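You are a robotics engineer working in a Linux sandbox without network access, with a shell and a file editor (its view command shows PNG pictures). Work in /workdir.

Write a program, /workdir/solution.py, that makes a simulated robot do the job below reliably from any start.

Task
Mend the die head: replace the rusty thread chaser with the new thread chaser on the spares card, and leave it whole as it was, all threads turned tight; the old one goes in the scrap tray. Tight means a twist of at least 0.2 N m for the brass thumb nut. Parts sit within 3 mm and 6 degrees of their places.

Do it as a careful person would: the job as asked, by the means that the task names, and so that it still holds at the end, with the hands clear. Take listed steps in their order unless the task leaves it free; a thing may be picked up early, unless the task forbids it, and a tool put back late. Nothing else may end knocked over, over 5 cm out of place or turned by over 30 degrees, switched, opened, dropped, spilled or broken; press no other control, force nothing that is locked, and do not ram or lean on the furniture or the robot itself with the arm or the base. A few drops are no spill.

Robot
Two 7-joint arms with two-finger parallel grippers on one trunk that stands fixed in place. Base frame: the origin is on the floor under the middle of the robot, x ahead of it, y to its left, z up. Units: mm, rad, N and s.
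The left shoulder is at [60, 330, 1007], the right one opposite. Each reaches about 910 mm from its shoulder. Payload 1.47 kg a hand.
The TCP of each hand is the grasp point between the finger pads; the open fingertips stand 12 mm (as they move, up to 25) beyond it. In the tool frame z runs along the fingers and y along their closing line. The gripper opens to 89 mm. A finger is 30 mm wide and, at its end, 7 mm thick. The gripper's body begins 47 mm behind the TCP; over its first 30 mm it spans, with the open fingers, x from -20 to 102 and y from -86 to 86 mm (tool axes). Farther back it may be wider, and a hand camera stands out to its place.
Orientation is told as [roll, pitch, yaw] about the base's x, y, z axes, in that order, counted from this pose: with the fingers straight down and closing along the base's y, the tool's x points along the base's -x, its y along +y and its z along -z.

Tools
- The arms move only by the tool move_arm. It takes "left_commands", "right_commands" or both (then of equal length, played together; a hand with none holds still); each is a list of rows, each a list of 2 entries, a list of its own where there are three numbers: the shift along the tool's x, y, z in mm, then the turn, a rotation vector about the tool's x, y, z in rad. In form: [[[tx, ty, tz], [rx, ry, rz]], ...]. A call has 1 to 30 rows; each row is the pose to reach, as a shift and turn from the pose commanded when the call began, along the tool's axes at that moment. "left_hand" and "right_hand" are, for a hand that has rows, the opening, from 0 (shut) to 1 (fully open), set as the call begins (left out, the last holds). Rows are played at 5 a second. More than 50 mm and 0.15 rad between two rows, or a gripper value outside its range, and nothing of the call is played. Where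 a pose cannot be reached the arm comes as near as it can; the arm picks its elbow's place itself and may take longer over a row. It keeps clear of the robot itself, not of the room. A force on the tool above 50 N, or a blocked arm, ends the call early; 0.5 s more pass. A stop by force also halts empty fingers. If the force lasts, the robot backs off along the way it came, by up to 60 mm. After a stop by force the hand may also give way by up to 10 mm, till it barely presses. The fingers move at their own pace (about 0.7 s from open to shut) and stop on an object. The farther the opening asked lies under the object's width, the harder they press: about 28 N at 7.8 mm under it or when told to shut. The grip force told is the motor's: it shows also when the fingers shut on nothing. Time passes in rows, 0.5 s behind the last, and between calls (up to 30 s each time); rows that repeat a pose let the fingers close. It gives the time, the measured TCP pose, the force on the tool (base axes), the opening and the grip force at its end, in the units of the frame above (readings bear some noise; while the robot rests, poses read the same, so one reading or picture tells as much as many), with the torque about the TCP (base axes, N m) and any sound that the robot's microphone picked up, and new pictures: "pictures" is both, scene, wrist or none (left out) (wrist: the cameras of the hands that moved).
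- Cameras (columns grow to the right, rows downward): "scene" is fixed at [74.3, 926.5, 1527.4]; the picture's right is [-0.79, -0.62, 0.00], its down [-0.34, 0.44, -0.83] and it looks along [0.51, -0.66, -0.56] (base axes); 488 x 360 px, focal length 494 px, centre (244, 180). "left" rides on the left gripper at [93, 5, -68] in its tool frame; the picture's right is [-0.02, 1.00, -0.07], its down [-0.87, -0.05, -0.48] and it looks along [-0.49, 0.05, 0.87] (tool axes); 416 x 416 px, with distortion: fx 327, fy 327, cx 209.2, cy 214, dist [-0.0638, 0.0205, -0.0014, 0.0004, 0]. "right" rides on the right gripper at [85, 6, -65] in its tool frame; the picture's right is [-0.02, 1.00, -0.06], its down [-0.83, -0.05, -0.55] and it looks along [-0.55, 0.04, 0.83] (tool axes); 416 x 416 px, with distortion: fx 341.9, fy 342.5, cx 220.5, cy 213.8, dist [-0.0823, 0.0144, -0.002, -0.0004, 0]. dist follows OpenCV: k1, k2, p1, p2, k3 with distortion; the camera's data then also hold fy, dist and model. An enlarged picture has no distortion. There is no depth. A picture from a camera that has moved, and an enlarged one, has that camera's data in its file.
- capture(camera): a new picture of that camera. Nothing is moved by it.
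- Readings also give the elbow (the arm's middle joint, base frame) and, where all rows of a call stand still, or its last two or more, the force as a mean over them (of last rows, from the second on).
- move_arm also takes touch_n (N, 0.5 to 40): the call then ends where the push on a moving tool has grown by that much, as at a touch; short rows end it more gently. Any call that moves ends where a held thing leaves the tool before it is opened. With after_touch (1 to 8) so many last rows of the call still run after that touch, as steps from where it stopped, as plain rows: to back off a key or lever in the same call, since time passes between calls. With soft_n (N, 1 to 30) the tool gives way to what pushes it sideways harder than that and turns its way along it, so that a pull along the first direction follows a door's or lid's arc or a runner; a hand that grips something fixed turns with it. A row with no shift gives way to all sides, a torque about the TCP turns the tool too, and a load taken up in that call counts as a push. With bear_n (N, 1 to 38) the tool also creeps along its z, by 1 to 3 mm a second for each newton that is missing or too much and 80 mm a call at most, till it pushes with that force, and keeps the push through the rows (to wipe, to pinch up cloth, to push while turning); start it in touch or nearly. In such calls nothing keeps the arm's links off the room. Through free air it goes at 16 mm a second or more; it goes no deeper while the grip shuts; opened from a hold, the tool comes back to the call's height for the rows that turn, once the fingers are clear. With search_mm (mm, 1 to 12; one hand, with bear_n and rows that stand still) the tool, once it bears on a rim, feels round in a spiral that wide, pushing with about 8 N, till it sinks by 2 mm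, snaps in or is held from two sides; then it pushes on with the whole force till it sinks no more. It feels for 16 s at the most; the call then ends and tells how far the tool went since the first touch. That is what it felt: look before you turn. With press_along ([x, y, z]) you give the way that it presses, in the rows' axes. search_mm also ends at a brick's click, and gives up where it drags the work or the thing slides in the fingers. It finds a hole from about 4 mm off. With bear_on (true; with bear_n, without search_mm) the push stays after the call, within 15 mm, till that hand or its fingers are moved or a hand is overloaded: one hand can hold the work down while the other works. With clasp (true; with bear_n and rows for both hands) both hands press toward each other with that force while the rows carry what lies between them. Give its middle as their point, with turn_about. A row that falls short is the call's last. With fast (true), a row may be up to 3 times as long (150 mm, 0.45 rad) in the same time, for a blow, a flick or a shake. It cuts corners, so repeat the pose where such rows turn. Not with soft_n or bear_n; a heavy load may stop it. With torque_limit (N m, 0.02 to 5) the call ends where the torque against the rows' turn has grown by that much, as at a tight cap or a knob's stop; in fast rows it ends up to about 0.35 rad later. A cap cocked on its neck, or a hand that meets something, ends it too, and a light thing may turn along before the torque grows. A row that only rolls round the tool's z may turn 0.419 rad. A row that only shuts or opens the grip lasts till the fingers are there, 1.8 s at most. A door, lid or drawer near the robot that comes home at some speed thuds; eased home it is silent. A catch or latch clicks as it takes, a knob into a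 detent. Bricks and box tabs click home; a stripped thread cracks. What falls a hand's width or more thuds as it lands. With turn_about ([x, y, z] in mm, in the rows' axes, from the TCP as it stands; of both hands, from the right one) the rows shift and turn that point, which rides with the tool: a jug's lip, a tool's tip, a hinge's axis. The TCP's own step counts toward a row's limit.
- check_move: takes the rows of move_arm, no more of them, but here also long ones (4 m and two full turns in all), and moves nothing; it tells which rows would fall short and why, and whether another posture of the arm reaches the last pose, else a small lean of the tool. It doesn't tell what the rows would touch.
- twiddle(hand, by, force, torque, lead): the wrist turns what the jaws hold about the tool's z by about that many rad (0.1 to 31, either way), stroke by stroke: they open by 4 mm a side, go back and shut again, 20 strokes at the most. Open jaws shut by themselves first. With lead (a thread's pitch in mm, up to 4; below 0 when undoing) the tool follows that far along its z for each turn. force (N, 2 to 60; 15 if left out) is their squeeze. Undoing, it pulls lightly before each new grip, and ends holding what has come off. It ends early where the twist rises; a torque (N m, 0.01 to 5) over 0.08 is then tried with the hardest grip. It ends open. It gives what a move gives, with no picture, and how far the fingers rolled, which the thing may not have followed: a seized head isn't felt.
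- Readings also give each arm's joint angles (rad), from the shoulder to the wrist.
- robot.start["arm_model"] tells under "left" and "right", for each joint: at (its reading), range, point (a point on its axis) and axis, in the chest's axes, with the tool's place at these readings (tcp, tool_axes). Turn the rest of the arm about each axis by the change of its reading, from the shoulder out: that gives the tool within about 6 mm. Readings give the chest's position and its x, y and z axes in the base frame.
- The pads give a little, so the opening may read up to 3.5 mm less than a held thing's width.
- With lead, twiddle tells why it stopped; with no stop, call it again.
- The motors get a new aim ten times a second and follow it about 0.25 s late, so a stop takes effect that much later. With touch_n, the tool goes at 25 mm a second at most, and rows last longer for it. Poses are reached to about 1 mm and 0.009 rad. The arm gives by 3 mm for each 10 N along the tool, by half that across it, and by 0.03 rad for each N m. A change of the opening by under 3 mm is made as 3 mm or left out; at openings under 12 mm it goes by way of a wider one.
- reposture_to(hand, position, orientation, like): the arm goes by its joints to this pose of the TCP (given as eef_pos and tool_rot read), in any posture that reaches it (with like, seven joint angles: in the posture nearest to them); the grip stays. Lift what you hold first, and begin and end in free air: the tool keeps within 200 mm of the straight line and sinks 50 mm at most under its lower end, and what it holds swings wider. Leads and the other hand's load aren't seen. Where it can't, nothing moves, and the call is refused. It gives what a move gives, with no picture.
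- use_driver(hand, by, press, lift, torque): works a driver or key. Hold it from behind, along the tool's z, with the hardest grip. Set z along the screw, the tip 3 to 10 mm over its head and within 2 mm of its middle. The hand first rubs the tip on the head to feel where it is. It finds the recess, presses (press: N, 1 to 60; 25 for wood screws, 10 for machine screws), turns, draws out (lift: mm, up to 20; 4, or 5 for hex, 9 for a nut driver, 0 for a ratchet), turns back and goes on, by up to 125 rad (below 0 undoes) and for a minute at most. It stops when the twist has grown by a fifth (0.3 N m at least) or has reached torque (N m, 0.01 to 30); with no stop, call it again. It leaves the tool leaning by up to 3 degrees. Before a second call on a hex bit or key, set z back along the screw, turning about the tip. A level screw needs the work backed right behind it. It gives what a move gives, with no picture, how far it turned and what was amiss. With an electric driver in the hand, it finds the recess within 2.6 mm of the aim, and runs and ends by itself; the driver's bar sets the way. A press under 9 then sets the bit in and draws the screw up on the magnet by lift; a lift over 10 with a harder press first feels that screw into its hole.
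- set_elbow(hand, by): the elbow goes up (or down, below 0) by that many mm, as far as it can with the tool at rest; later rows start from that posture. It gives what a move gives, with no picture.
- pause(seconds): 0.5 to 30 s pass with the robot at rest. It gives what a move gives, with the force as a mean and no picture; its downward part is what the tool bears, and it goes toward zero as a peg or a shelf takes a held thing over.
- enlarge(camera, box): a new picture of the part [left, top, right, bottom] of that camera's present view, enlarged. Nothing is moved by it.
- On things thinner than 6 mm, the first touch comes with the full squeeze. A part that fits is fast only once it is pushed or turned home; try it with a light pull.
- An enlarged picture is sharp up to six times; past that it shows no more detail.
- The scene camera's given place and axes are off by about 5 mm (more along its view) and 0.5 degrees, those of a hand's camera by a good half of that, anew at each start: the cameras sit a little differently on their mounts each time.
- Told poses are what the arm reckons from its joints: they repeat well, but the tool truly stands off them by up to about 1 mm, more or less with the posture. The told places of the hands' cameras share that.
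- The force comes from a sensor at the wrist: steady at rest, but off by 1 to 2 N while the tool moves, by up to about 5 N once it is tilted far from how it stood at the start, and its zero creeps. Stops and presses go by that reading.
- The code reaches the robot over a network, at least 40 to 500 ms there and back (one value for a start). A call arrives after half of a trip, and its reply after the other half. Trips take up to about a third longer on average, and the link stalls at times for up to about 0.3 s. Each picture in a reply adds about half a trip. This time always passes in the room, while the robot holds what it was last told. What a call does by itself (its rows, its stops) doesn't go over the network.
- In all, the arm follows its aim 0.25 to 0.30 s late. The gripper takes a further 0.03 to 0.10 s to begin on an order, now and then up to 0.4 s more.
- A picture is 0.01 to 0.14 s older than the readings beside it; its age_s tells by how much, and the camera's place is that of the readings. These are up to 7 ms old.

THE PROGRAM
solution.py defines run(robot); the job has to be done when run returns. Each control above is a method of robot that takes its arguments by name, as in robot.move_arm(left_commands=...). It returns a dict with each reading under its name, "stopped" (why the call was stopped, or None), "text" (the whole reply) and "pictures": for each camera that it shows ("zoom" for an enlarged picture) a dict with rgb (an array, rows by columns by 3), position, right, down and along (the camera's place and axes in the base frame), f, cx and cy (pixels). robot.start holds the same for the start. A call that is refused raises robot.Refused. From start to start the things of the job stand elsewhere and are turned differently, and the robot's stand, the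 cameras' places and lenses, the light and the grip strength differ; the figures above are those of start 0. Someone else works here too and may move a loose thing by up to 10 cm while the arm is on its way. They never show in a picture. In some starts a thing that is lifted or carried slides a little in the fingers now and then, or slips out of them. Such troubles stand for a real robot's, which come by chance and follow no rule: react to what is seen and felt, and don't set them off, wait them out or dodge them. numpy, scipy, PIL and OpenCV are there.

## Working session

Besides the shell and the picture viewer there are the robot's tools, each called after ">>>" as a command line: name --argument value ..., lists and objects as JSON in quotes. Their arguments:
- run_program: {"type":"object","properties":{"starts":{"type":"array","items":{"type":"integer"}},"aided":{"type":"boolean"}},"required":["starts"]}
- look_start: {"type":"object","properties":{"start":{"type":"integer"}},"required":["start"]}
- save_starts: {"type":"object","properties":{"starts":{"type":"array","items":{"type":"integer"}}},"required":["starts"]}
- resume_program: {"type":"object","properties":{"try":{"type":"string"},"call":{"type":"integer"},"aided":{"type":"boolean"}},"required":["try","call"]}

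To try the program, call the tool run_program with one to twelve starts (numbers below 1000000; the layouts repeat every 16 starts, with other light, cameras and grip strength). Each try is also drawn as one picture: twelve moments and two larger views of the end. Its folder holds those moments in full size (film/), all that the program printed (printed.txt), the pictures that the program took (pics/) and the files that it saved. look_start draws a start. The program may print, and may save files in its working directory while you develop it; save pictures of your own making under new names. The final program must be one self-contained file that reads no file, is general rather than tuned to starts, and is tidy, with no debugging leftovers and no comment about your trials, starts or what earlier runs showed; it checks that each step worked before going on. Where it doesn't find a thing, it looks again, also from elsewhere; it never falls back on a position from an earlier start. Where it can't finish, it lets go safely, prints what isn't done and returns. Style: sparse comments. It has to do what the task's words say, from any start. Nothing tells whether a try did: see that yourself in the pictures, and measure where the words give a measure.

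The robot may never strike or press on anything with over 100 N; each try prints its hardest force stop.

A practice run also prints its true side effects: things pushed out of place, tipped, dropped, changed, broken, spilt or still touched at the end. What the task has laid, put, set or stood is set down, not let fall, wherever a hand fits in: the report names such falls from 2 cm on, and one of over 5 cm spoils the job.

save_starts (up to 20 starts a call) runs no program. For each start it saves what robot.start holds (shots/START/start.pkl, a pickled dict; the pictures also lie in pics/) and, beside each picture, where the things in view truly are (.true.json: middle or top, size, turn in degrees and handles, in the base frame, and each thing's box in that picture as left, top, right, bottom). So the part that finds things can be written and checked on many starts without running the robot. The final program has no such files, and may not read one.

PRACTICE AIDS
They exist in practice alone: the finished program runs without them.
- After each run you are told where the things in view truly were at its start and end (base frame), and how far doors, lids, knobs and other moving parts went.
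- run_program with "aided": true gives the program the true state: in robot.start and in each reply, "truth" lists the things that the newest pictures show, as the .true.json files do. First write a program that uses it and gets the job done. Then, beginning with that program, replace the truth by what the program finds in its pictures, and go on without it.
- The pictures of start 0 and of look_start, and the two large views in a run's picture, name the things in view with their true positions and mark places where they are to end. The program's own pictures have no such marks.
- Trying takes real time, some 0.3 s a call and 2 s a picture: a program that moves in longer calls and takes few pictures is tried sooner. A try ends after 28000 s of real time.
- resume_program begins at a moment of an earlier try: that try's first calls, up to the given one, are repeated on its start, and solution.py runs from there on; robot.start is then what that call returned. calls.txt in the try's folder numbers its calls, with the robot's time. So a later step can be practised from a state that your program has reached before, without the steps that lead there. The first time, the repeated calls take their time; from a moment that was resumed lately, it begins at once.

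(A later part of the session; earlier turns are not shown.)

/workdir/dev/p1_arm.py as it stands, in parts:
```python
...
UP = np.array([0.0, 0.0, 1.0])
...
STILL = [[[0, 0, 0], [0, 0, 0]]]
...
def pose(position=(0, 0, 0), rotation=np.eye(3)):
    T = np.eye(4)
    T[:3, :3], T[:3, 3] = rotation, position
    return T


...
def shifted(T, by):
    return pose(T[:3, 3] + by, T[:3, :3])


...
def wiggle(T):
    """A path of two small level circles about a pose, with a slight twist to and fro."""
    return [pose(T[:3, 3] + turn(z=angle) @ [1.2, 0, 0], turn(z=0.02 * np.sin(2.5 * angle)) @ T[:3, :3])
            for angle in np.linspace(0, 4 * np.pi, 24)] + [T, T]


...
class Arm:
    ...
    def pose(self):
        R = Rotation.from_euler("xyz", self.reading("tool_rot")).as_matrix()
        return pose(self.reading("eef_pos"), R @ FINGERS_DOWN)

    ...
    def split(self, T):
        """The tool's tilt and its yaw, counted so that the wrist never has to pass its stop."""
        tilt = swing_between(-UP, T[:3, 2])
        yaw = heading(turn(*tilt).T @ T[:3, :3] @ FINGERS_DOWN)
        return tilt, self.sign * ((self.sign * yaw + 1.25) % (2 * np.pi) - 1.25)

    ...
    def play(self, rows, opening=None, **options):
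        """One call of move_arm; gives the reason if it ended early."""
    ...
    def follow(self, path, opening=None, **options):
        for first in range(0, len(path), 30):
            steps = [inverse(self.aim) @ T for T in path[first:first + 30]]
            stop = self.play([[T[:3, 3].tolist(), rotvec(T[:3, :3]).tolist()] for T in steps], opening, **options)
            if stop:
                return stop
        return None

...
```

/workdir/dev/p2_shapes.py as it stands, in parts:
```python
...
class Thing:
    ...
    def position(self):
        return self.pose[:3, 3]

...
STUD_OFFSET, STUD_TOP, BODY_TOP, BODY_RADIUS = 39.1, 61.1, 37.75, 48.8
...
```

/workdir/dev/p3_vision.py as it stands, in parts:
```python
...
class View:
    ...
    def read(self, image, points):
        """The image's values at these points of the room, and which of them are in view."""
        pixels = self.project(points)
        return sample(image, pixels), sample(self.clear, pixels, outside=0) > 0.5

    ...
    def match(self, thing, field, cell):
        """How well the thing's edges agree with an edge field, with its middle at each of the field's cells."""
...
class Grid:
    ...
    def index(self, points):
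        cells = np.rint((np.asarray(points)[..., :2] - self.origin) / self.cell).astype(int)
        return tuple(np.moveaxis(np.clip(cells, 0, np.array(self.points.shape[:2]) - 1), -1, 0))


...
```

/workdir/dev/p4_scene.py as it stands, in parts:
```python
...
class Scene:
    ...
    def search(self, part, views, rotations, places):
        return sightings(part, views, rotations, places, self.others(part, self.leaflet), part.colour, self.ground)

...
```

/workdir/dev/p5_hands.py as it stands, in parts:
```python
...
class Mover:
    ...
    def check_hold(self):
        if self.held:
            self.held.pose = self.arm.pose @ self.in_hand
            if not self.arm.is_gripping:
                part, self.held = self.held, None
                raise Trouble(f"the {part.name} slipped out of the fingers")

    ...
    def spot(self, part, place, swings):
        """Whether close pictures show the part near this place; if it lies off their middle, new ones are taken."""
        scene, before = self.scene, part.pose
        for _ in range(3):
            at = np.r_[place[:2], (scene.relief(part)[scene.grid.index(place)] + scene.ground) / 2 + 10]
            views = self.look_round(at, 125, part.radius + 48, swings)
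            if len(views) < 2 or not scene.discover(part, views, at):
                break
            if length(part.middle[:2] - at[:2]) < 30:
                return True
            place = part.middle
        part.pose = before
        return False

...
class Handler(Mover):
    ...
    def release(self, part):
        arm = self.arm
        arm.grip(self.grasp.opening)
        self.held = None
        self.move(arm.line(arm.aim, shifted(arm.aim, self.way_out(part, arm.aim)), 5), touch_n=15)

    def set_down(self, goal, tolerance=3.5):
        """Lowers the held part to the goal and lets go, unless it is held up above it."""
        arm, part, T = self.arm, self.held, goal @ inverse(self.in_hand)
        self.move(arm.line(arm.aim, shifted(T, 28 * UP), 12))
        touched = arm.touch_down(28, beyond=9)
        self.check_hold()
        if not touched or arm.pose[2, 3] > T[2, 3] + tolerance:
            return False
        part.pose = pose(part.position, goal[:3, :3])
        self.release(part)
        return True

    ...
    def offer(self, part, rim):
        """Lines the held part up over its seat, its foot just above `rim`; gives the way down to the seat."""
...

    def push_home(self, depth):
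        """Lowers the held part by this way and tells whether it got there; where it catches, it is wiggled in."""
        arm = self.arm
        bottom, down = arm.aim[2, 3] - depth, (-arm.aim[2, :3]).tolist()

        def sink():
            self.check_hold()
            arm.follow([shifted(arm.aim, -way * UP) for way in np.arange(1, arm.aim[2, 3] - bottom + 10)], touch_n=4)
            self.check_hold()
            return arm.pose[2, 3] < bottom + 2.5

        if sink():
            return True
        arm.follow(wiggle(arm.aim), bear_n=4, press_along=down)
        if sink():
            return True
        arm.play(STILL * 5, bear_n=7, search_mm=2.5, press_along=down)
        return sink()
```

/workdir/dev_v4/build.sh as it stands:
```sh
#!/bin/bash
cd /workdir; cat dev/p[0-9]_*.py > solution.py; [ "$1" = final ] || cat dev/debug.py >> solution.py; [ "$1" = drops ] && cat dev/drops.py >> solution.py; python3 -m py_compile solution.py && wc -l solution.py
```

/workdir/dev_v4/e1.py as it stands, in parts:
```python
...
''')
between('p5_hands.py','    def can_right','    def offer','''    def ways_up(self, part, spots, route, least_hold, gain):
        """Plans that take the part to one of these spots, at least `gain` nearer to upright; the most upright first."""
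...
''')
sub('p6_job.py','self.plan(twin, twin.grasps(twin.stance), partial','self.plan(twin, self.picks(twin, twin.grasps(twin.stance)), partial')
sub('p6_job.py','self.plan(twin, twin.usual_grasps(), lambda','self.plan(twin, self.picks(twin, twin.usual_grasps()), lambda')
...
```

```bash
cd /workdir/dev && sed -n 445,640p ../runs/037_start143/log.txt | cut -c1-210 | sed 's/^ *//' ; sed -n 120,200p p3_vision.py
```

```text
> pick new thread chaser@[809.6 -105.6 730.4 y-145.0 t0.0] (right,G[19.7 0.0 31.2 y-0.0 t135.0]w11.0h6.0,[749.7 -104.2 729.1 y-175.0 t0.0])
> reach_for new thread chaser@[809.6 -105.6 730.4 y-145.0 t0.0] right G[19.7 0.0 31.2 y-0.0 t135.0]w11.0h6.0
> retire
451 r 4 [560.0 -339.8 1000.6 y-17.0 t179.9] e [0.  0.2 0.6] F [ 0.1  0.5 -0.5] M -0.02 w 80.0 0.3 j [-1.3  0.7  1.6]   
456 r 21 [759.7 -141.4 862.1 y-145.1 t135.0] e [ 1.  -0.2  1. ] F [-0.6 -0.8  0.2] M 0.03 w 30.4 0.1 j [-0.4  0.8  0.6]   
look 39
support new thread chaser@[809.7 -105.7 730.4 y-144.2 t0.0] s0.952 (v39) 0.85
459 r 9 [794.3 -116.3 786.7 y-144.2 t134.8] e [0.6 0.9 1.1] F [-0.6 -0.6  0.3] M 0.01 w 18.4 0.0 j [-0.2  1.1  0.6]   
look 40
support new thread chaser@[809.5 -105.5 730.3 y-145.2 t0.0] s0.952 (v40) 0.86
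461 r 4 [794.3 -116.3 787.1 y-145.2 t134.8] e [1.  0.4 1.5] F [-0.2 -0.6  0.5] M 0.03 w 18.4 0.1 j [-0.2  1.1  0.5] {'touch_n': 5}  
462 r 3 [792.9 -116.2 786.1 y-145.2 t134.8] e [0.1 0.8 1.4] F [-0.5 -0.6  0.3] M 0.01 w 18.4 0.0 j [-0.2  1.1  0.5] {'touch_n': 5}  
465 r 10 [793.2 -116.7 761.7 y-145.2 t134.8] e [-0.1  0.   0.2] F [-0.4 -0.7  0.1] M 0.03 w 18.4 0.0 j [-0.2  1.1  0.5] {'touch_n': 5}  
467 r 1 [793.2 -116.6 761.8 y-145.2 t134.7] e [-0.1  0.1  0.3] F [-0.5 -0.5  0.3] M 0.01 w 11.2 16.2 j [-0.2  1.1  0.5]   
> take new thread chaser@[809.5 -105.5 730.3 y-145.2 t0.0]
look 41
469 r 5 [792.9 -116.4 779.9 y-145.2 t134.8] e [-0.4  0.3  0.4] F [-0.6 -0.7 -0.4] M 0.02 w 11.2 15.7 j [-0.2  1.1  0.5] {'touch_n': 25}  
> carry [749.7 -104.2 729.1 y-175.0 t0.0]
470 r 1 [792.9 -117.0 791.7 y-145.2 t134.8] e [-0.4 -0.3  0.7] F [-0.5 -0.7 -0.4] M 0.03 w 11.2 16.0 j [-0.2  1.1  0.5]   
472 r 7 [730.4 -105.9 791.2 y-175.1 t134.9] e [ 0.1 -0.   0.2] F [ 1.5 -0.6 -1.4] M 0.07 w 11.2 16.3 j [ 0.7  0.8 -0.4]   
> check_slide
look 42
support new thread chaser@[750.0 -103.9 759.8 y-174.8 t0.3] s0.952 (v42) 0.84
support new thread chaser@[750.7 -103.8 755.8 y-174.8 t1.5] s0.952 (v42) 0.91
support new thread chaser@[750.4 -103.8 754.9 y-174.8 t0.8] s0.952 (v42) 0.92
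support new thread chaser@[750.3 -103.9 754.4 y-174.8 t0.5] s0.952 (v42) 0.91
> set_down [749.7 -104.2 729.1 y-175.0 t0.0]
473 r 1 [730.6 -105.6 794.4 y-174.7 t135.4] e [0.4 0.3 0.8] F [ 1.7 -0.8 -1.3] M 0.09 w 11.2 15.6 j [ 0.7  0.8 -0.4]   
477 r 18 [730.4 -105.1 761.9 y-174.8 t135.0] e [0. 0. 0.] F [ 1.9 -0.7  0.1] M 0.08 w 11.2 16.1 j [ 0.7  0.9 -0.4] {'touch_n': 3.5} row 17 (right hand): the force on the tool changed by as much as 
> release new thread chaser@[750.2 -103.3 725.6 y-175.0 t0.0]
478 r 1 [729.6 -105.8 762.0 y-175.0 t135.7] e [-0.8 -0.7  0.1] F [ 1.7 -0.6 -0.7] M 0.06 w 19.2 0.0 j [ 0.7  0.9 -0.4]   
479 r 4 [730.4 -105.5 781.2 y-175.0 t135.7] e [ 0.  -0.4  0.4] F [ 1.8 -0.9 -0.9] M 0.1 w 19.2 0.1 j [ 0.7  0.9 -0.4] {'touch_n': 15}  
< set_down True cpu 0.0
> check_standing new thread chaser@[750.2 -103.3 725.6 y-175.0 t0.0]
481 r 6 [731.3 -106.0 861.0 y-175.0 t135.7] e [ 0.9 -0.9 -0.1] F [ 1.6 -0.6 -0.6] M 0.06 w 19.2 0.1 j [ 0.7  0.7 -0.4]   
482 r 2 [688.5 -109.5 860.6 y-175.5 t135.7] e [ 0.3 -0.6 -0.5] F [ 1.7 -0.6 -1. ] M 0.06 w 31.2 0.0 j [ 0.9  0.6 -0.5]   
look 43
support new thread chaser@[750.6 -103.3 725.4 y-175.1 t0.0] s0.952 (v43) 0.86
> retire
490 r 25 [411.0 -339.2 1003.6 y-17.3 t179.6] e [1.  0.8 3.6] F [-0.1  0.4 -0.4] M -0.03 w 31.2 0.0 j [-0.1 -0.4  0. ]   
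> pick new thread chaser@[750.6 -103.3 725.4 y-175.1 t0.0] (left,G[4.3 0.0 40.1 y-0.0 t145.6]w11.0h6.0,[617.8 162.0 753.6 y107.3 t0.0])
> reach_for new thread chaser@[750.6 -103.3 725.4 y-175.1 t0.0] left G[4.3 0.0 40.1 y-0.0 t145.6]w11.0h6.0
> retire
495 l 4 [560.0 342.3 1000.9 y17.2 t179.6] e [0.  2.3 0.9] F [ 0.2 -0.1 -0.5] M 0.0 w 26.4 0.1 j [-1.3  0.7  1.6]   
501 l 26 [713.2 -105.0 864.2 y-174.8 t145.7] e [0.6 1.6 3.1] F [ 0.6 -0.6  0.1] M 0.08 w 26.4 0.2 j [0.4 1.  0.5]   
look 44
support new thread chaser@[750.0 -103.0 725.7 y-174.9 t0.0] s0.952 (v44) 0.91
504 l 8 [745.8 -102.6 784.9 y-174.9 t145.6] e [0.  0.8 3.1] F [ 0.3 -0.1 -0.3] M 0.05 w 14.4 0.1 j [0.5 1.3 0.4]   
look 45
support new thread chaser@[750.0 -103.0 726.2 y-174.6 t0.0] s0.952 (v45) 0.75
506 l 4 [745.9 -102.4 785.0 y-174.4 t145.6] e [0.2 1.  2.7] F [ 0.6 -0.6  0. ] M 0.09 w 14.4 0.0 j [0.5 1.3 0.4] {'touch_n': 5}  
507 l 3 [746.0 -102.6 782.7 y-174.4 t145.6] e [0.4 1.4 2. ] F [ 0.3 -0.3 -0.2] M 0.05 w 14.4 0.0 j [0.5 1.3 0.4] {'touch_n': 5}  
509 l 8 [745.6 -102.8 767.1 y-174.4 t145.7] e [-0.1  0.6  0.8] F [ 0.1 -0.3 -0.1] M 0.07 w 14.4 0.1 j [0.5 1.4 0.4] {'touch_n': 5}  
511 l 3 [745.6 -102.8 767.3 y-174.4 t145.7] e [-0.2  0.9  1.4] F [ 0.1 -0.3  0.1] M 0.06 w 14.4 0.1 j [0.5 1.4 0.4] {'touch_n': 5}  
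512 l 3 [746.3 -103.8 766.2 y-174.4 t145.6] e [0.4 0.3 0.9] F [ 0.4 -0.4 -0.3] M 0.07 w 14.4 0.0 j [0.5 1.4 0.4] {'touch_n': 5}  
513 l 1 [746.3 -103.9 766.1 y-174.4 t145.6] e [ 0.6 -0.5 -0.2] F [ 0.5 -0.6 -0.6] M 0.07 w 11.2 18.7 j [0.5 1.4 0.4]   
> take new thread chaser@[750.0 -103.0 726.2 y-174.6 t0.0]
look 46
515 l 5 [746.3 -103.6 783.8 y-174.4 t145.7] e [ 0.6 -0.2 -0.5] F [ 0.4 -0.2 -1. ] M 0.04 w 11.2 18.4 j [0.5 1.3 0.4] {'touch_n': 25}  
< fetch [617.8 162.0 753.6 y107.3 t0.0] cpu 1.2
> offer new thread chaser@[750.0 -103.4 743.4 y-174.6 t0.0] 37.75
> carry [617.8 162.0 753.6 y107.3 t0.0]
516 l 1 [745.8 -103.6 800.1 y-174.6 t145.6] e [ 0.1 -0.2  0.2] F [ 0.1 -0.3 -0.3] M 0.06 w 11.2 18.6 j [0.5 1.3 0.4]   
521 l 23 [617.4 165.7 827.8 y107.2 t145.7] e [0.8 0.1 1. ] F [ 0.1 -0.3 -0.9] M 0.03 w 11.2 18.4 j [-1.   1.1  1.3]   
look 47
> check_slide
look 48
support new thread chaser@[618.6 161.6 787.2 y107.3 t0.0] s0.952 (v48) 0.82
support new thread chaser@[618.1 163.1 790.9 y107.3 t4.9] s0.952 (v48) 0.93
support new thread chaser@[618.1 163.2 790.6 y107.3 t4.8] s0.952 (v48) 0.92
support new thread chaser@[618.3 162.4 784.0 y107.3 t1.1] s0.952 (v48) 0.82
> track_head (v47) [617.8 162.0 753.6 y107.3 t0.0]
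support die head@[625.7 135.5 729.1 y62.4 t0.0] s0.952 (v47) 0.89
< track_head True cpu 0.2
524 l 3 [616.6 166.1 811.6 y107.1 t141.0] e [ 0.5 -0.3  0.2] F [ 0.  -0.1 -0.9] M 0.02 w 11.2 18.0 j [-1.   1.2  1.2]   
look 49
> check_slide
look 50
support new thread chaser@[618.2 161.2 775.7 y107.3 t0.0] s0.952 (v50) 0.94
support new thread chaser@[618.2 161.3 776.0 y107.3 t0.0] s0.952 (v50) 0.94
support new thread chaser@[618.1 161.4 775.8 y107.3 t0.0] s0.952 (v50) 0.94
support new thread chaser@[618.1 161.4 775.5 y107.3 t0.0] s0.952 (v50) 0.93
> track_head (v47,v49) [617.6 161.4 753.6 y107.4 t0.0]
support die head@[625.7 135.6 729.3 y62.3 t0.0] s0.952 (v47,v49) 0.88
< track_head True cpu 0.4
526 l 2 [616.5 166.2 806.0 y107.1 t141.0] e [ 0.5 -0.2  0.4] F [ 0.4 -0.2 -0.8] M -0.01 w 11.2 18.1 j [-1.   1.2  1.2]   
527 l 4 [616.5 166.2 806.0 y107.1 t141.0] e [ 0.5 -0.2  0.4] F [ 0.6 -0.2 -0.9] M -0.02 w 11.2 18.0 j [-1.   1.2  1.2] {'touch_n': 5}  
528 l 3 [616.6 166.3 805.8 y107.5 t140.9] e [ 0.8 -0.3  0.4] F [ 0.6 -0.1 -0.6] M -0.02 w 11.2 18.2 j [-1.   1.2  1.2] {'touch_n': 5}  
530 l 3 [616.5 166.3 805.8 y107.5 t140.9] e [ 1.1 -0.3  0.5] F [ 0.4 -0.1 -0.7] M 0.0 w 11.2 18.2 j [-1.   1.2  1.2] {'touch_n': 5}  
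531 l 3 [616.0 167.1 805.5 y107.0 t140.6] e [0.8 0.4 0.3] F [ 0.4 -0.4 -0.6] M -0.01 w 11.2 18.2 j [-1.   1.2  1.2] {'touch_n': 5}  
< offer 15.48 cpu 0.9
> push_home 15.48
533 l 25 [616.0 167.3 799.3 y107.0 t140.6] e [0. 0. 0.] F [ 0.1  0.4 -1.4] M -0.01 w 11.2 18.8 j [-1.   1.2  1.2] {'touch_n': 4} row 9 (left hand): the force on the tool changed by as much as w 
539 l 26 [616.3 167.2 794.8 y107.1 t140.7] e [0. 0. 0.] F [1.5 0.7 2.5] M 0.04 w 11.2 17.8 j [-1.   1.2  1.2] {'bear_n': 4, 'press_along': [-0.632294383646965, 1.4446770409710475e-05, 0.7751700911376265]
540 l 14 [616.0 167.1 794.7 y107.2 t140.7] e [0. 0. 0.] F [0.8 0.2 0.8] M 0.0 w 11.2 18.1 j [-1.   1.2  1.2] {'touch_n': 4} row 3 (left hand): the force on the tool changed by as much as w 
547 l 5 [614.5 167.7 794.8 y107.3 t139.9] e [0. 0. 0.] F [-0.1  0.   0.1] M 0.01 w 11.2 18.5 j [-1.   1.2  1.2] {'bear_n': 7, 'search_mm': 2.5, 'press_along': [-0.632294383646965, 1.4446770409710475e-05,
["left joints allow a turn about the tool's z of: [2.443, -5.061]", 'the left tool went since the first touch: [-1.5, 0.7, 0.1]', 'stopped in row 5 (left hand): it sank and bears again, or is held from t
548 l 14 [614.7 167.8 794.8 y107.3 t139.9] e [0. 0. 0.] F [ 0.3 -0.3  0.1] M 0.03 w 11.2 17.9 j [-1.   1.2  1.2] {'touch_n': 4} row 5 (left hand): the force on the tool changed by as much as w 
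< push_home False cpu 0.0
> offer new thread chaser@[617.0 162.4 758.5 y108.0 t0.0] 37.75
> carry [617.6 161.4 753.8 y107.3 t0.0]
549 l 2 [614.2 167.3 822.5 y107.2 t139.9] e [-0.5 -0.5  0. ] F [ 0.  -0.6 -0.7] M 0.04 w 11.2 17.5 j [-1.   1.2  1.3]   
550 l 2 [616.0 165.8 822.8 y107.4 t140.7] e [-0.  -0.6  0.3] F [ 0.2 -0.4 -0.9] M 0.01 w 11.2 18.6 j [-1.   1.2  1.3]   
look 51
> check_slide
look 52
support new thread chaser@[617.5 161.2 786.5 y107.4 t0.0] s0.952 (v52) 0.94
support new thread chaser@[617.4 161.5 787.0 y107.4 t0.0] s0.952 (v52) 0.93
support new thread chaser@[617.4 161.5 786.8 y107.4 t0.0] s0.952 (v52) 0.93
support new thread chaser@[617.4 161.6 786.4 y107.4 t0.0] s0.952 (v52) 0.93
> track_head (v51) [617.6 161.4 753.8 y107.3 t0.0]
support die head@[625.4 136.4 729.3 y62.7 t0.0] s0.952 (v51) 0.88
< track_head True cpu 0.2
552 l 3 [615.7 167.1 811.5 y107.4 t140.7] e [ 0.1 -0.  -0.1] F [ 0.1  0.  -0.5] M 0.01 w 11.2 18.1 j [-1.   1.2  1.2]   
look 53
> check_slide
look 54
support new thread chaser@[617.3 162.1 775.4 y107.4 t0.0] s0.952 (v54) 0.93
support new thread chaser@[617.2 162.3 775.8 y107.5 t0.0] s0.952 (v54) 0.93
support new thread chaser@[617.2 162.4 775.6 y107.5 t0.0] s0.952 (v54) 0.93
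support new thread chaser@[617.1 162.4 775.2 y107.5 t0.0] s0.952 (v54) 0.93
> track_head (v51,v53) [617.2 162.2 753.8 y107.7 t0.0]
support die head@[625.5 136.3 729.3 y62.7 t0.0] s0.952 (v51,v53) 0.88
< track_head True cpu 0.4
554 l 2 [615.5 167.1 805.9 y107.4 t140.7] e [-0.1  0.1  0.2] F [ 0.2 -0.6 -0.4] M 0.02 w 11.2 17.9 j [-1.   1.2  1.2]   
556 l 4 [615.4 167.2 805.9 y107.4 t140.7] e [-0.2  0.2  0.2] F [ 0.4 -0.5 -0.3] M 0.01 w 11.2 17.9 j [-1.   1.2  1.2] {'touch_n': 5}  
< offer 15.48 cpu 0.8
> push_home 15.48
558 l 25 [615.3 167.4 798.9 y107.4 t140.8] e [0. 0. 0.] F [ 0.2  0.  -1.2] M -0.01 w 11.2 18.3 j [-1.   1.2  1.2] {'touch_n': 4} row 10 (left hand): the force on the tool changed by as much as  
564 l 26 [615.8 167.4 794.8 y107.5 t140.9] e [0. 0. 0.] F [-1.6 -0.1  2.9] M 0.03 w 11.2 18.1 j [-1.   1.2  1.2] {'bear_n': 4, 'press_along': [-0.6324057399723386, 0.00010069256308328031, 0.7752697163625
566 l 14 [615.7 167.6 794.8 y107.5 t140.9] e [0. 0. 0.] F [-0.3 -0.4  0. ] M 0.04 w 11.2 18.9 j [-1.   1.2  1.2] {'touch_n': 4} row 4 (left hand): the force on the tool changed by as much as w 
583 l 5 [612.2 168.6 794.6 y109.3 t139.6] e [0. 0. 0.] F [ 3.3 -3.6  5.7] M 0.03 w 11.2 18.1 j [-1.   1.2  1.2] {'bear_n': 7, 'search_mm': 2.5, 'press_along': [-0.6324057399723386, 0.00010069256308328031
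["left joints allow a turn about the tool's z of: [2.443, -5.061]", 'the left tool went since the first touch: [-3.3, 1.1, -0.1]'] [-1.    1.18  1.18  2.05 -0.84  0.43 -0.73]
584 l 14 [612.4 168.6 794.7 y109.7 t139.7] e [0. 0. 0.] F [ 2.5 -2.  -0.5] M -0.06 w 11.2 18.6 j [-1.   1.2  1.2] {'touch_n': 4} row 4 (left hand): the force on the tool changed by as much as w 
< push_home False cpu 0.0
> offer new thread chaser@[614.0 162.9 758.4 y109.2 t0.0] 37.75
> carry [617.2 162.1 753.8 y107.7 t0.0]
586 l 2 [611.0 169.6 823.2 y109.8 t140.2] e [-1.4  1.  -0.2] F [ 0.5 -0.6 -0.8] M -0.02 w 11.2 18.7 j [-1.   1.1  1.2]   
587 l 2 [614.6 168.3 823.0 y108.1 t141.2] e [-1.   1.3 -0.4] F [ 0.  -0.2 -0.5] M 0.04 w 11.2 18.0 j [-1.   1.1  1.2]   
look 55
> check_slide
look 56
support new thread chaser@[615.7 163.4 786.8 y107.8 t0.0] s0.952 (v56) 0.94
support new thread chaser@[615.6 163.6 786.8 y107.7 t0.0] s0.952 (v56) 0.94
support new thread chaser@[615.6 163.7 786.6 y107.7 t0.0] s0.952 (v56) 0.93
support new thread chaser@[615.6 163.7 786.3 y107.7 t0.0] s0.952 (v56) 0.92
> track_head (v55) [617.2 162.1 753.8 y107.7 t0.0]
support die head@[624.0 136.9 729.2 y64.1 t0.0] s0.952 (v55) 0.88
< track_head True cpu 0.2
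589 l 3 [612.0 168.6 811.4 y109.4 t141.3] e [-1.4  1.2 -0.2] F [ 0.5 -0.3 -0.7] M -0.02 w 11.2 18.5 j [-1.   1.1  1.2]   
look 57
> check_slide
look 58
support new thread chaser@[613.7 163.8 775.5 y109.2 t0.0] s0.952 (v58) 0.93
support new thread chaser@[613.7 164.0 775.7 y109.2 t0.0] s0.952 (v58) 0.93
support new thread chaser@[613.7 164.0 775.4 y109.2 t0.0] s0.952 (v58) 0.92
support new thread chaser@[613.7 164.1 774.9 y109.2 t0.0] s0.952 (v58) 0.92
> track_head (v55,v57) [615.1 162.5 753.7 y109.1 t0.0]
support die head@[624.0 136.9 729.2 y64.1 t0.0] s0.952 (v55,v57) 0.87
< track_head True cpu 0.5
591 l 2 [612.5 168.4 805.6 y109.4 t141.3] e [-0.9  1.   0. ] F [ 0.1 -0.6 -0.5] M 0.04 w 11.2 18.5 j [-1.   1.1  1.2]   
592 l 4 [612.5 168.5 805.7 y109.4 t141.3] e [-0.9  1.1  0.1] F [ 0.3 -0.5 -0.5] M 0.02 w 11.2 18.1 j [-1.   1.1  1.2] {'touch_n': 5}  
594 l 3 [612.9 167.5 805.4 y109.3 t140.8] e [-1.1  0.8 -0.1] F [ 0.3 -0.2 -0.6] M 0.0 w 11.2 18.4 j [-1.   1.1  1.2] {'touch_n': 5}  
595 l 3 [612.9 167.5 805.5 y109.3 t140.8] e [-1.4  0.9 -0.1] F [ 0.3 -0.3 -0.5] M 0.0 w 11.2 18.5 j [-1.   1.1  1.2] {'touch_n': 5}  
596 l 3 [613.1 167.3 805.6 y108.9 t141.0] e [-1.6  0.7 -0.1] F [ 0.2 -0.1 -0.8] M 0.02 w 11.2 18.3 j [-1.   1.1  1.2] {'touch_n': 5}  
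< offer 15.48 cpu 1.0
> push_home 15.48
600 l 25 [613.3 167.7 794.9 y108.9 t141.0] e [0. 0. 0.] F [ 0.4 -0.5  0. ] M 0.01 w 11.2 18.5 j [-1.   1.1  1.2] {'touch_n': 4} row 14 (left hand): the force on the tool changed by as much as  
606 l 26 [613.6 167.8 794.8 y108.8 t140.8] e [0. 0. 0.] F [-0.5  0.   2.6] M -0.01 w 11.2 17.9 j [-1.   1.1  1.2] {'bear_n': 4, 'press_along': [-0.6325727263363787, 0.00030410567195106195, 0.775386981808
607 l 14 [613.5 168.0 794.8 y108.8 t140.9] e [0. 0. 0.] F [-0.1 -0.3  0.8] M 0.04 w 11.2 17.9 j [-1.   1.1  1.2] {'touch_n': 4} row 4 (left hand): the force on the tool changed by as much as w 
613 l 5 [611.9 168.0 795.2 y108.6 t140.4] e [0. 0. 0.] F [ 1.2 -0.5  1.3] M -0.03 w 11.2 18.5 j [-1.   1.1  1.2] {'bear_n': 7, 'search_mm': 2.5, 'press_along': [-0.6325727263363787, 0.0003041056719510619
["left joints allow a turn about the tool's z of: [2.618, -5.061]", 'the left tool went since the first touch: [-1.5, 0.0, 0.2]', 'stopped in row 5 (left hand): it sank and bears again, or is held from t
614 l 15 [611.9 168.0 795.2 y108.6 t140.5] e [0. 0. 0.] F [ 1.  -0.6  1. ] M -0.02 w 11.2 18.3 j [-1.   1.1  1.2] {'touch_n': 4} row 4 (left hand): the force on the tool changed by as much as w 
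< push_home False cpu 0.0
!! insert Trouble('the new thread chaser does not go home')
> free_hand
616 l 3 [611.9 168.0 795.2 y108.6 t140.5] e [0. 0. 0.] F [ 1.  -0.3  0.2] M -0.04 w 11.2 18.2 j [-1.   1.1  1.2]   
> park
> carry [579.2 254.2 729.2 y109.5 t0.0]
617 l 2 [611.5 168.0 821.9 y108.6 t140.5] e [-0.4  0.  -0.2] F [ 0.2 -0.5 -0.9] M 0.01 w 11.2 18.2 j [-1.   1.1  1.2]   
619 l 8 [576.6 259.2 795.9 y109.8 t141.0] e [-0.9  0.   0.3] F [ 0.6  0.1 -0.7] M -0.04 w 11.2 17.6 j [-1.3  1.1  1.2]   
> check_slide
look 59
support new thread chaser@[578.5 254.6 759.8 y109.6 t0.0] s0.952 (v59) 0.92
support new thread chaser@[578.5 254.7 759.6 y109.6 t0.0] s0.952 (v59) 0.92
support new thread chaser@[578.4 254.8 759.4 y109.6 t0.0] s0.952 (v59) 0.91
support new thread chaser@[578.4 254.9 759.0 y109.6 t0.0] s0.952 (v59) 0.91
> set_down [579.2 254.2 729.2 y109.5 t0.0] 3.50
620 l 1 [577.0 259.4 793.8 y109.8 t141.0] e [-0.5  0.2  0.2] F [ 0.6  0.  -0.9] M -0.03 w 11.2 18.3 j [-1.3  1.1  1.2]   
623 l 18 [577.1 259.1 767.5 y109.8 t141.0] e [0. 0. 0.] F [-0.1 -0.1 -0.5] M 0.04 w 11.2 18.1 j [-1.2  1.2  1.2] {'touch_n': 3.5} row 10 (left hand): the force on the tool changed by as much as  
> release new thread chaser@[578.7 254.2 731.1 y109.5 t0.0]
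624 l 1 [576.8 259.3 767.3 y109.7 t140.9] e [-0.3  0.2 -0.2] F [ 0.1 -0.3 -0.4] M 0.03 w 15.2 0.0 j [-1.2  1.2  1.2]   
625 l 4 [576.8 260.0 786.6 y109.7 t140.9] e [-0.4  0.9 -0.4] F [ 0.4 -0.8 -0.1] M 0.0 w 15.2 0.0 j [-1.3  1.1  1.2] {'touch_n': 15}  
< set_down True cpu 0.0
> check_standing new thread chaser@[578.7 254.2 731.1 y109.5 t0.0]
627 l 5 [576.3 259.6 861.5 y109.8 t140.9] e [-0.9  0.5  0.3] F [ 0.2 -0.4 -0.2] M 0.02 w 15.2 0.1 j [-1.4  1.1  1.4]   
        normal = np.cross(middle - eye, ends[:, 1] - ends[:, 0])
        normal /= length(normal)[:, None]
        pixel = np.median(length(middle - eye)) / self.f
        step = max(pixel / 2, 0.1)
        offsets = step * np.arange(-int(reach / step) - 4, int(reach / step) + 5)
        along = middle[:, None] + np.array([-0.35, 0, 0.35])[:, None] * (ends[:, 1] - ends[:, 0])[:, None]
        points = along[:, :, None] + offsets[:, None] * normal[:, None, None]
        profile = sample(self.rgb, self.project(points)).mean(1)
        slope = length(ndimage.gaussian_filter1d(profile, 1.2, axis=1, order=1, mode="nearest"))
        strength = slope / (slope + 0.025 * (profile.mean(-1) + 30))
        peaks = (slope[:, 1:-1] >= slope[:, :-2]) & (slope[:, 1:-1] > slope[:, 2:])
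        merit = peaks * strength[:, 1:-1] * np.exp(-0.5 * (offsets[1:-1] / reach) ** 2)
        row, best = np.arange(len(slope)), merit.argmax(1) + 1
        before, top, after = slope[row, best - 1], slope[row, best], slope[row, best + 1]
        way = offsets[best] + step * np.clip(0.5 * (after - before) / np.maximum(2 * top - before - after, 1e-6), -1, 1)
        return middle, normal, way, strength[row, best] * peaks.any(1)


def fit(views, spreads, screens=(), reach=3.0, calibrate=False, frame=np.eye(3)):
    """Moves things onto the edges seen.

    spreads: per thing the doubt along and about the frame's axes, and in its scale.
    calibrate: the camera's mount is fitted too, and the fingers serve as a known thing."""
    things, arm = list(spreads), views[0].arm
    doubt = np.concatenate([spreads[thing] for thing in things] + [MOUNT_DOUBT * calibrate])
    moved = np.r_[np.zeros(7 * len(things)), arm.mount * calibrate]
    for width in np.geomspace(reach, 0.6, 7):
        rows, ways, weights = [], [], []
        for view in views:
            for index, thing in enumerate(things + [view.fingers] * calibrate):
                hiding = [*things, *screens, view.fingers] if thing in things else []
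                middle, normal, way, strength = view.measure(thing, hiding, width)
                row = np.zeros((len(way), len(doubt)))
                if thing in things:
                    arms = middle - thing.position
                    slopes = np.c_[normal @ frame, np.cross(arms, normal) @ frame, (arms * normal).sum(1)]
                    row[:, 7 * index:7 * index + 7] = slopes
                axes = view.tool[:3, :3]
                row[:, -6:] = -np.c_[normal @ axes, np.cross(middle - view.eye, normal) @ axes]
                rows.append(row * doubt), ways.append(way), weights.append(strength ** 2)
        rows, ways, weights = np.concatenate(rows), np.concatenate(ways), np.concatenate(weights)
        step = np.zeros(len(doubt))
        for _ in range(4):
            trusted = rows.T * weights / (1 + (2.5 * (ways - rows @ step) / width) ** 2) ** 2 / 0.3 ** 2
            pull = trusted @ ways - moved / np.maximum(doubt, 1e-9)
            step = np.linalg.solve(trusted @ rows + np.eye(len(doubt)), pull)
        step *= doubt
        moved += step
        arm.mount = arm.mount + step[-6:]
        for thing, change in zip(things, step[:-6].reshape(-1, 7)):
            thing.pose = pose(thing.position + frame @ change[:3], turn(*frame @ change[3:6]) @ thing.axes)
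            thing.scale *= 1 + change[6]


def support(thing, views, screens=()):
    """How well the pictures bear out the thing's edges, from 0 to 1."""
    marks = []
    for view in views:
        _, _, way, strength = view.measure(thing, [thing, *screens, view.fingers], 1.0)
        tolerance = max(0.5, length(thing.position - view.eye) / view.f)
        marks += list(np.clip(2.5 * strength - 0.5, 0, 1) * np.exp(-0.5 * (way / tolerance) ** 2))
    return sum(marks) / max(len(marks), 25)


class Grid:
    """A level patch of the room, or a patch of a picture, cut into square cells."""

    def __init__(self, centre, half, cell):
        self.cell, counts = cell, np.ceil(np.broadcast_to(half, 2) / cell)
        self.origin = np.asarray(centre)[:2] - counts * cell
        self.points = self.origin + cell * np.moveaxis(np.indices((2 * counts + 1).astype(int)), 0, -1)

    def at(self, z):
        return np.dstack([self.points, np.full(self.points.shape[:2], z)])

    def stacked(self, heights):
        return np.concatenate([self.at(z).reshape(-1, 3) for z in heights])

    def hull(self, points):
        cells = np.int32(np.transpose(self.index(points)[::-1]))
        outline = cv2.convexHull(np.ascontiguousarray(cells))
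```

```bash
cd /workdir/dev && cat > slides.py <<'E'
import re,glob,sys,numpy as np
rows=[]
for f in sorted(glob.glob('../runs/0*/log.txt')):
    n=int(f.split('/')[2][:3])
    if n<int(sys.argv[1]): continue
    L=[l.strip() for l in open(f)]
    for i,l in enumerate(L):
        if l.startswith('> check_slide'):
            S=[]
            for m in L[i+2:i+6]:
                g=re.match(r'support (.*)@\[(\S+) (\S+) (\S+) y(\S+) t(\S+)\] s\S+ \S+ (\S+)',m)
                if g: S.append((g[1],[float(x) for x in g.groups()[1:]]))
            if len(S)<4: continue
            t=re.search(r' t([\d.]+)\]',[m for m in L[:i] if re.match(r'\d+ [lr] ',m)][-1])[1]
            A=np.array([s[1] for s in S]); k=1+A[1:,5].argmax()
            rows.append((f.split('/')[2],i,S[0][0][:12],t,A[0,5],A[k,5],(A[k]-A[0])[:5].round(1)))
print(len(rows))
for r in rows:
    if r[5]>r[4]+0.05: print(*r)
E
python3 slides.py 27
```

```text
535
027_start110 593 cover 179.9 0.77 0.87 [-0.1  0.1 -0.3 -2.5  0. ]
027_start113 779 new thread c 117.2 0.82 0.91 [  0.2   0.   -2.4 -30.6   0. ]
027_start113 1270 thumb nut 179.8 0.52 0.96 [-0.2  0.3 -2.6  0.   0.1]
027_start114 603 new thread c 165.4 0.78 0.94 [ 0.1  0.  -2.5 -0.1  2.7]
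027_start114 684 cover 179.8 0.41 0.82 [ 0.  -0.1 -4.9  2.7  0. ]
027_start118 383 rusty thread 165.6 0.72 0.92 [ 0.1  0.1 -3.1  0.   2.1]
027_start119 316 thumb nut 179.8 0.89 0.96 [ 1.   0.5 -1.1  0.   0. ]
027_start119 479 new thread c 179.8 0.82 0.89 [-0.1 -1.6 -1.7  0.   0. ]
031_start111 199 thumb nut 179.9 0.9 0.96 [-0.8  0.8 -1.3  0.   0. ]
031_start111 350 cover 179.8 0.75 0.83 [0.1 0.1 0.2 0.3 0.4]
031_start120 194 thumb nut 179.9 0.46 0.96 [-0.2  0.7 -3.4  0.   0.3]
031_start121 262 thumb nut 163.0 0.84 0.97 [0.7 0.1 0.5 0.  1.4]
031_start122 573 rusty thread 178.0 0.77 0.86 [-0.1  0.  -2.5  0.   3.5]
031_start122 661 rusty thread 179.9 0.84 0.91 [ 1.1  1.4 -3.2  0.   0. ]
031_start122 1186 rusty thread 179.7 0.82 0.91 [ 0.1  0.1 -3.   0.   1.3]
031_start122 1205 rusty thread 178.6 0.78 0.92 [ 0.   0.1 -1.8  0.   0.8]
031_start123 270 thumb nut 179.8 0.9 0.97 [ 1.6  0.2 -1.2  0.   0.1]
031_start126 374 cover 179.7 0.43 0.85 [ 0.   0.1 -4.2 -1.9  0.4]
031_start126 439 rusty thread 173.2 0.88 0.95 [-0.7 -0.7 -0.2 -0.1  7.6]
031_start127 273 thumb nut 179.8 0.9 0.96 [-0.6  0.5 -1.1  0.   0.6]
031_start127 424 cover 179.8 0.82 0.89 [0.2 0.1 0.  0.4 0.5]
031_start129 287 thumb nut 180.0 0.91 0.97 [-0.1  1.3 -1.2  0.   0.2]
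032_start130 662 thumb nut 179.6 0.67 0.98 [-1.   1.2 -2.4  0.   0.1]
032_start131 687 cover 180.0 0.42 0.85 [-0.1  0.  -3.7 -2.4  0. ]
032_start137 668 cover 179.8 0.39 0.81 [-0.2 -0.1 -2.4  0.3  0. ]
032_start138 371 cover 179.9 0.46 0.83 [-0.1  0.  -4.2 -2.5  0.1]
032_start139 840 thumb nut 179.7 0.61 0.96 [ 0.2  0.1 -2.1  0.   0. ]
037_start137 365 thumb nut 173.0 0.53 0.98 [ 0.   0.  -1.6  0.   0. ]
037_start137 949 thumb nut 162.8 0.54 0.97 [ 0.5  0.5 -3.3  0.   0.4]
037_start140 346 thumb nut 179.9 0.84 0.9 [-0.8  1.4 -1.8  0.   0.2]
037_start140 915 cover 179.9 0.46 0.83 [-0.3 -0.1 -3.1  3.1  0. ]
037_start141 222 thumb nut 179.9 0.9 0.97 [ 1.7 -0.1 -1.5  0.   0. ]
037_start141 328 thumb nut 179.9 0.84 0.96 [ 1.9 -0.2 -1.1 -0.1  2.5]
037_start142 432 rusty thread 172.8 0.84 0.9 [-0.6 -0.4 -3.2  0.   2.4]
037_start143 305 thumb nut 179.8 0.8 0.98 [-1.9  2.  -2.   0.   2.6]
037_start143 413 rusty thread 179.7 0.82 0.88 [ 1.8  0.6 -0.6  0.   1.7]
037_start143 464 new thread c 134.9 0.84 0.92 [ 0.4  0.1 -4.9  0.   0.5]
037_start143 509 new thread c 145.7 0.82 0.93 [-0.5  1.5  3.7  0.   4.9]
037_start143 714 new thread c 179.9 0.89 0.95 [-0.4  1.1 -2.   0.   0.5]
```

```bash
cd /workdir/dev && cat ed.py && python3 - <<'E'
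from ed import *
import re
p='p5_hands.py'; s=open(p).read()
a="""        part.pose = pose(part.position, goal[:3, :3])
        self.release(part)"""
b="""        part.pose = pose(np.r_[part.position[:2], max(part.position[2], goal[2, 3])], goal[:3, :3])
        self.release(part)"""
assert a in s; s=s.replace(a,b)
i=s.index("    def push_home")
s=s[:i]+'''    def push_home(self, depth, slack):
        """Lowers the held part by this way, wiggling it where it catches; tells whether at most `slack` mm are left."""
        arm = self.arm
        bottom, down = arm.aim[2, 3] - depth, (-arm.aim[2, :3]).tolist()

        def sink():
            self.check_hold()
            arm.follow([shifted(arm.aim, -way * UP) for way in np.arange(1, arm.aim[2, 3] - bottom + 10)], touch_n=4)
            self.check_hold()
            return arm.pose[2, 3] - bottom

        if sink() < 2.5:
            return True
        arm.follow(wiggle(arm.aim), bear_n=4, press_along=down)
        if sink() < slack:
            return True
        arm.play(STILL * 5, bear_n=7, search_mm=2.5, press_along=down)
        return sink() < slack
'''
open(p,'w').write(s)
p='p6_job.py'; s=open(p).read()
a="""        for _ in range(3):
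            if self.push_home(self.offer(part, STUD_TOP if part is scene.cover else BODY_TOP)):
"""
b="""        rim, slack = (STUD_TOP, 2.5) if part is scene.cover else (BODY_TOP, 5.5)
        for _ in range(3):
            if self.push_home(self.offer(part, rim), slack):
"""
assert a in s; s=s.replace(a,b)
open(p,'w').write(s)
E
awk 'length>120{print FILENAME": "FNR}' p[0-9]*.py; grep -n "^[A-Z_, ]* = " p2_shapes.py; ./build.sh
```

```text
def sub(f,a,b,n=1):
    p='/workdir/dev/'+f; s=open(p).read(); assert s.count(a)>=1,(f,a); assert n!=1 or s.count(a)==1,(f,a,s.count(a)); open(p,'w').write(s.replace(a,b))
def between(f,a,b,new):
    p='/workdir/dev/'+f; s=open(p).read(); i=s.index(a); j=s.index(b,i+1) if b else len(s); open(p,'w').write(s[:i]+new+s[j:])
123:    OUTLINE = np.array([[[15.65, 6.93, -4], [15.65, 6.93, -12]], [[15.1, 2.5, -1.97], [15.1, 6.5, -1.97]],
149:FINGER_BOXES = np.array([[(-14, 0, -40), (14, 7, -1)], [(-7, 7, -45), (7, 14, -10)], [(-11, 14, -65), (11, 23, -39)]])
150:PALM_BOXES = np.array([[(-12, -84, -80), (12, 84, -45)],  # the fingers' links
155:FINGER_POINTS = frame_points(FINGER_BOXES, 4)
156:PALM_POINTS = np.r_[frame_points(PALM_BOXES, 30), level(circle(110), -220)[::3]]
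169:STUD_OFFSET, STUD_TOP, BODY_TOP, BODY_RADIUS = 39.1, 61.1, 37.75, 48.8
170:POCKET_OFFSET, POCKET_FLOOR, BORE_RADIUS = 28.4, 25.7, 10.65
171:POCKET = rectangle(-15.05, 15.05, -6.2, 6.2)
172:CHASER_WIDTH, CHASER_HEIGHT = 11.6, 21.5
173:COVER_RADIUS, COVER_THICKNESS, BOSS_RADIUS, BOSS_TOP = 48.8, 5.8, 19.55, 17.7
174:NUT_RADIUS, NUT_HEIGHT, PITCH = 13.5, 23.6, 1.25
175:TRAY_FLOOR, TRAY_HEIGHT, CARD_THICKNESS = 4.0, 24.5, 6.0
176:COVER_SEAT = POCKET_FLOOR + CHASER_HEIGHT
177:NUT_SEAT = COVER_SEAT + COVER_THICKNESS
1988 solution.py
```

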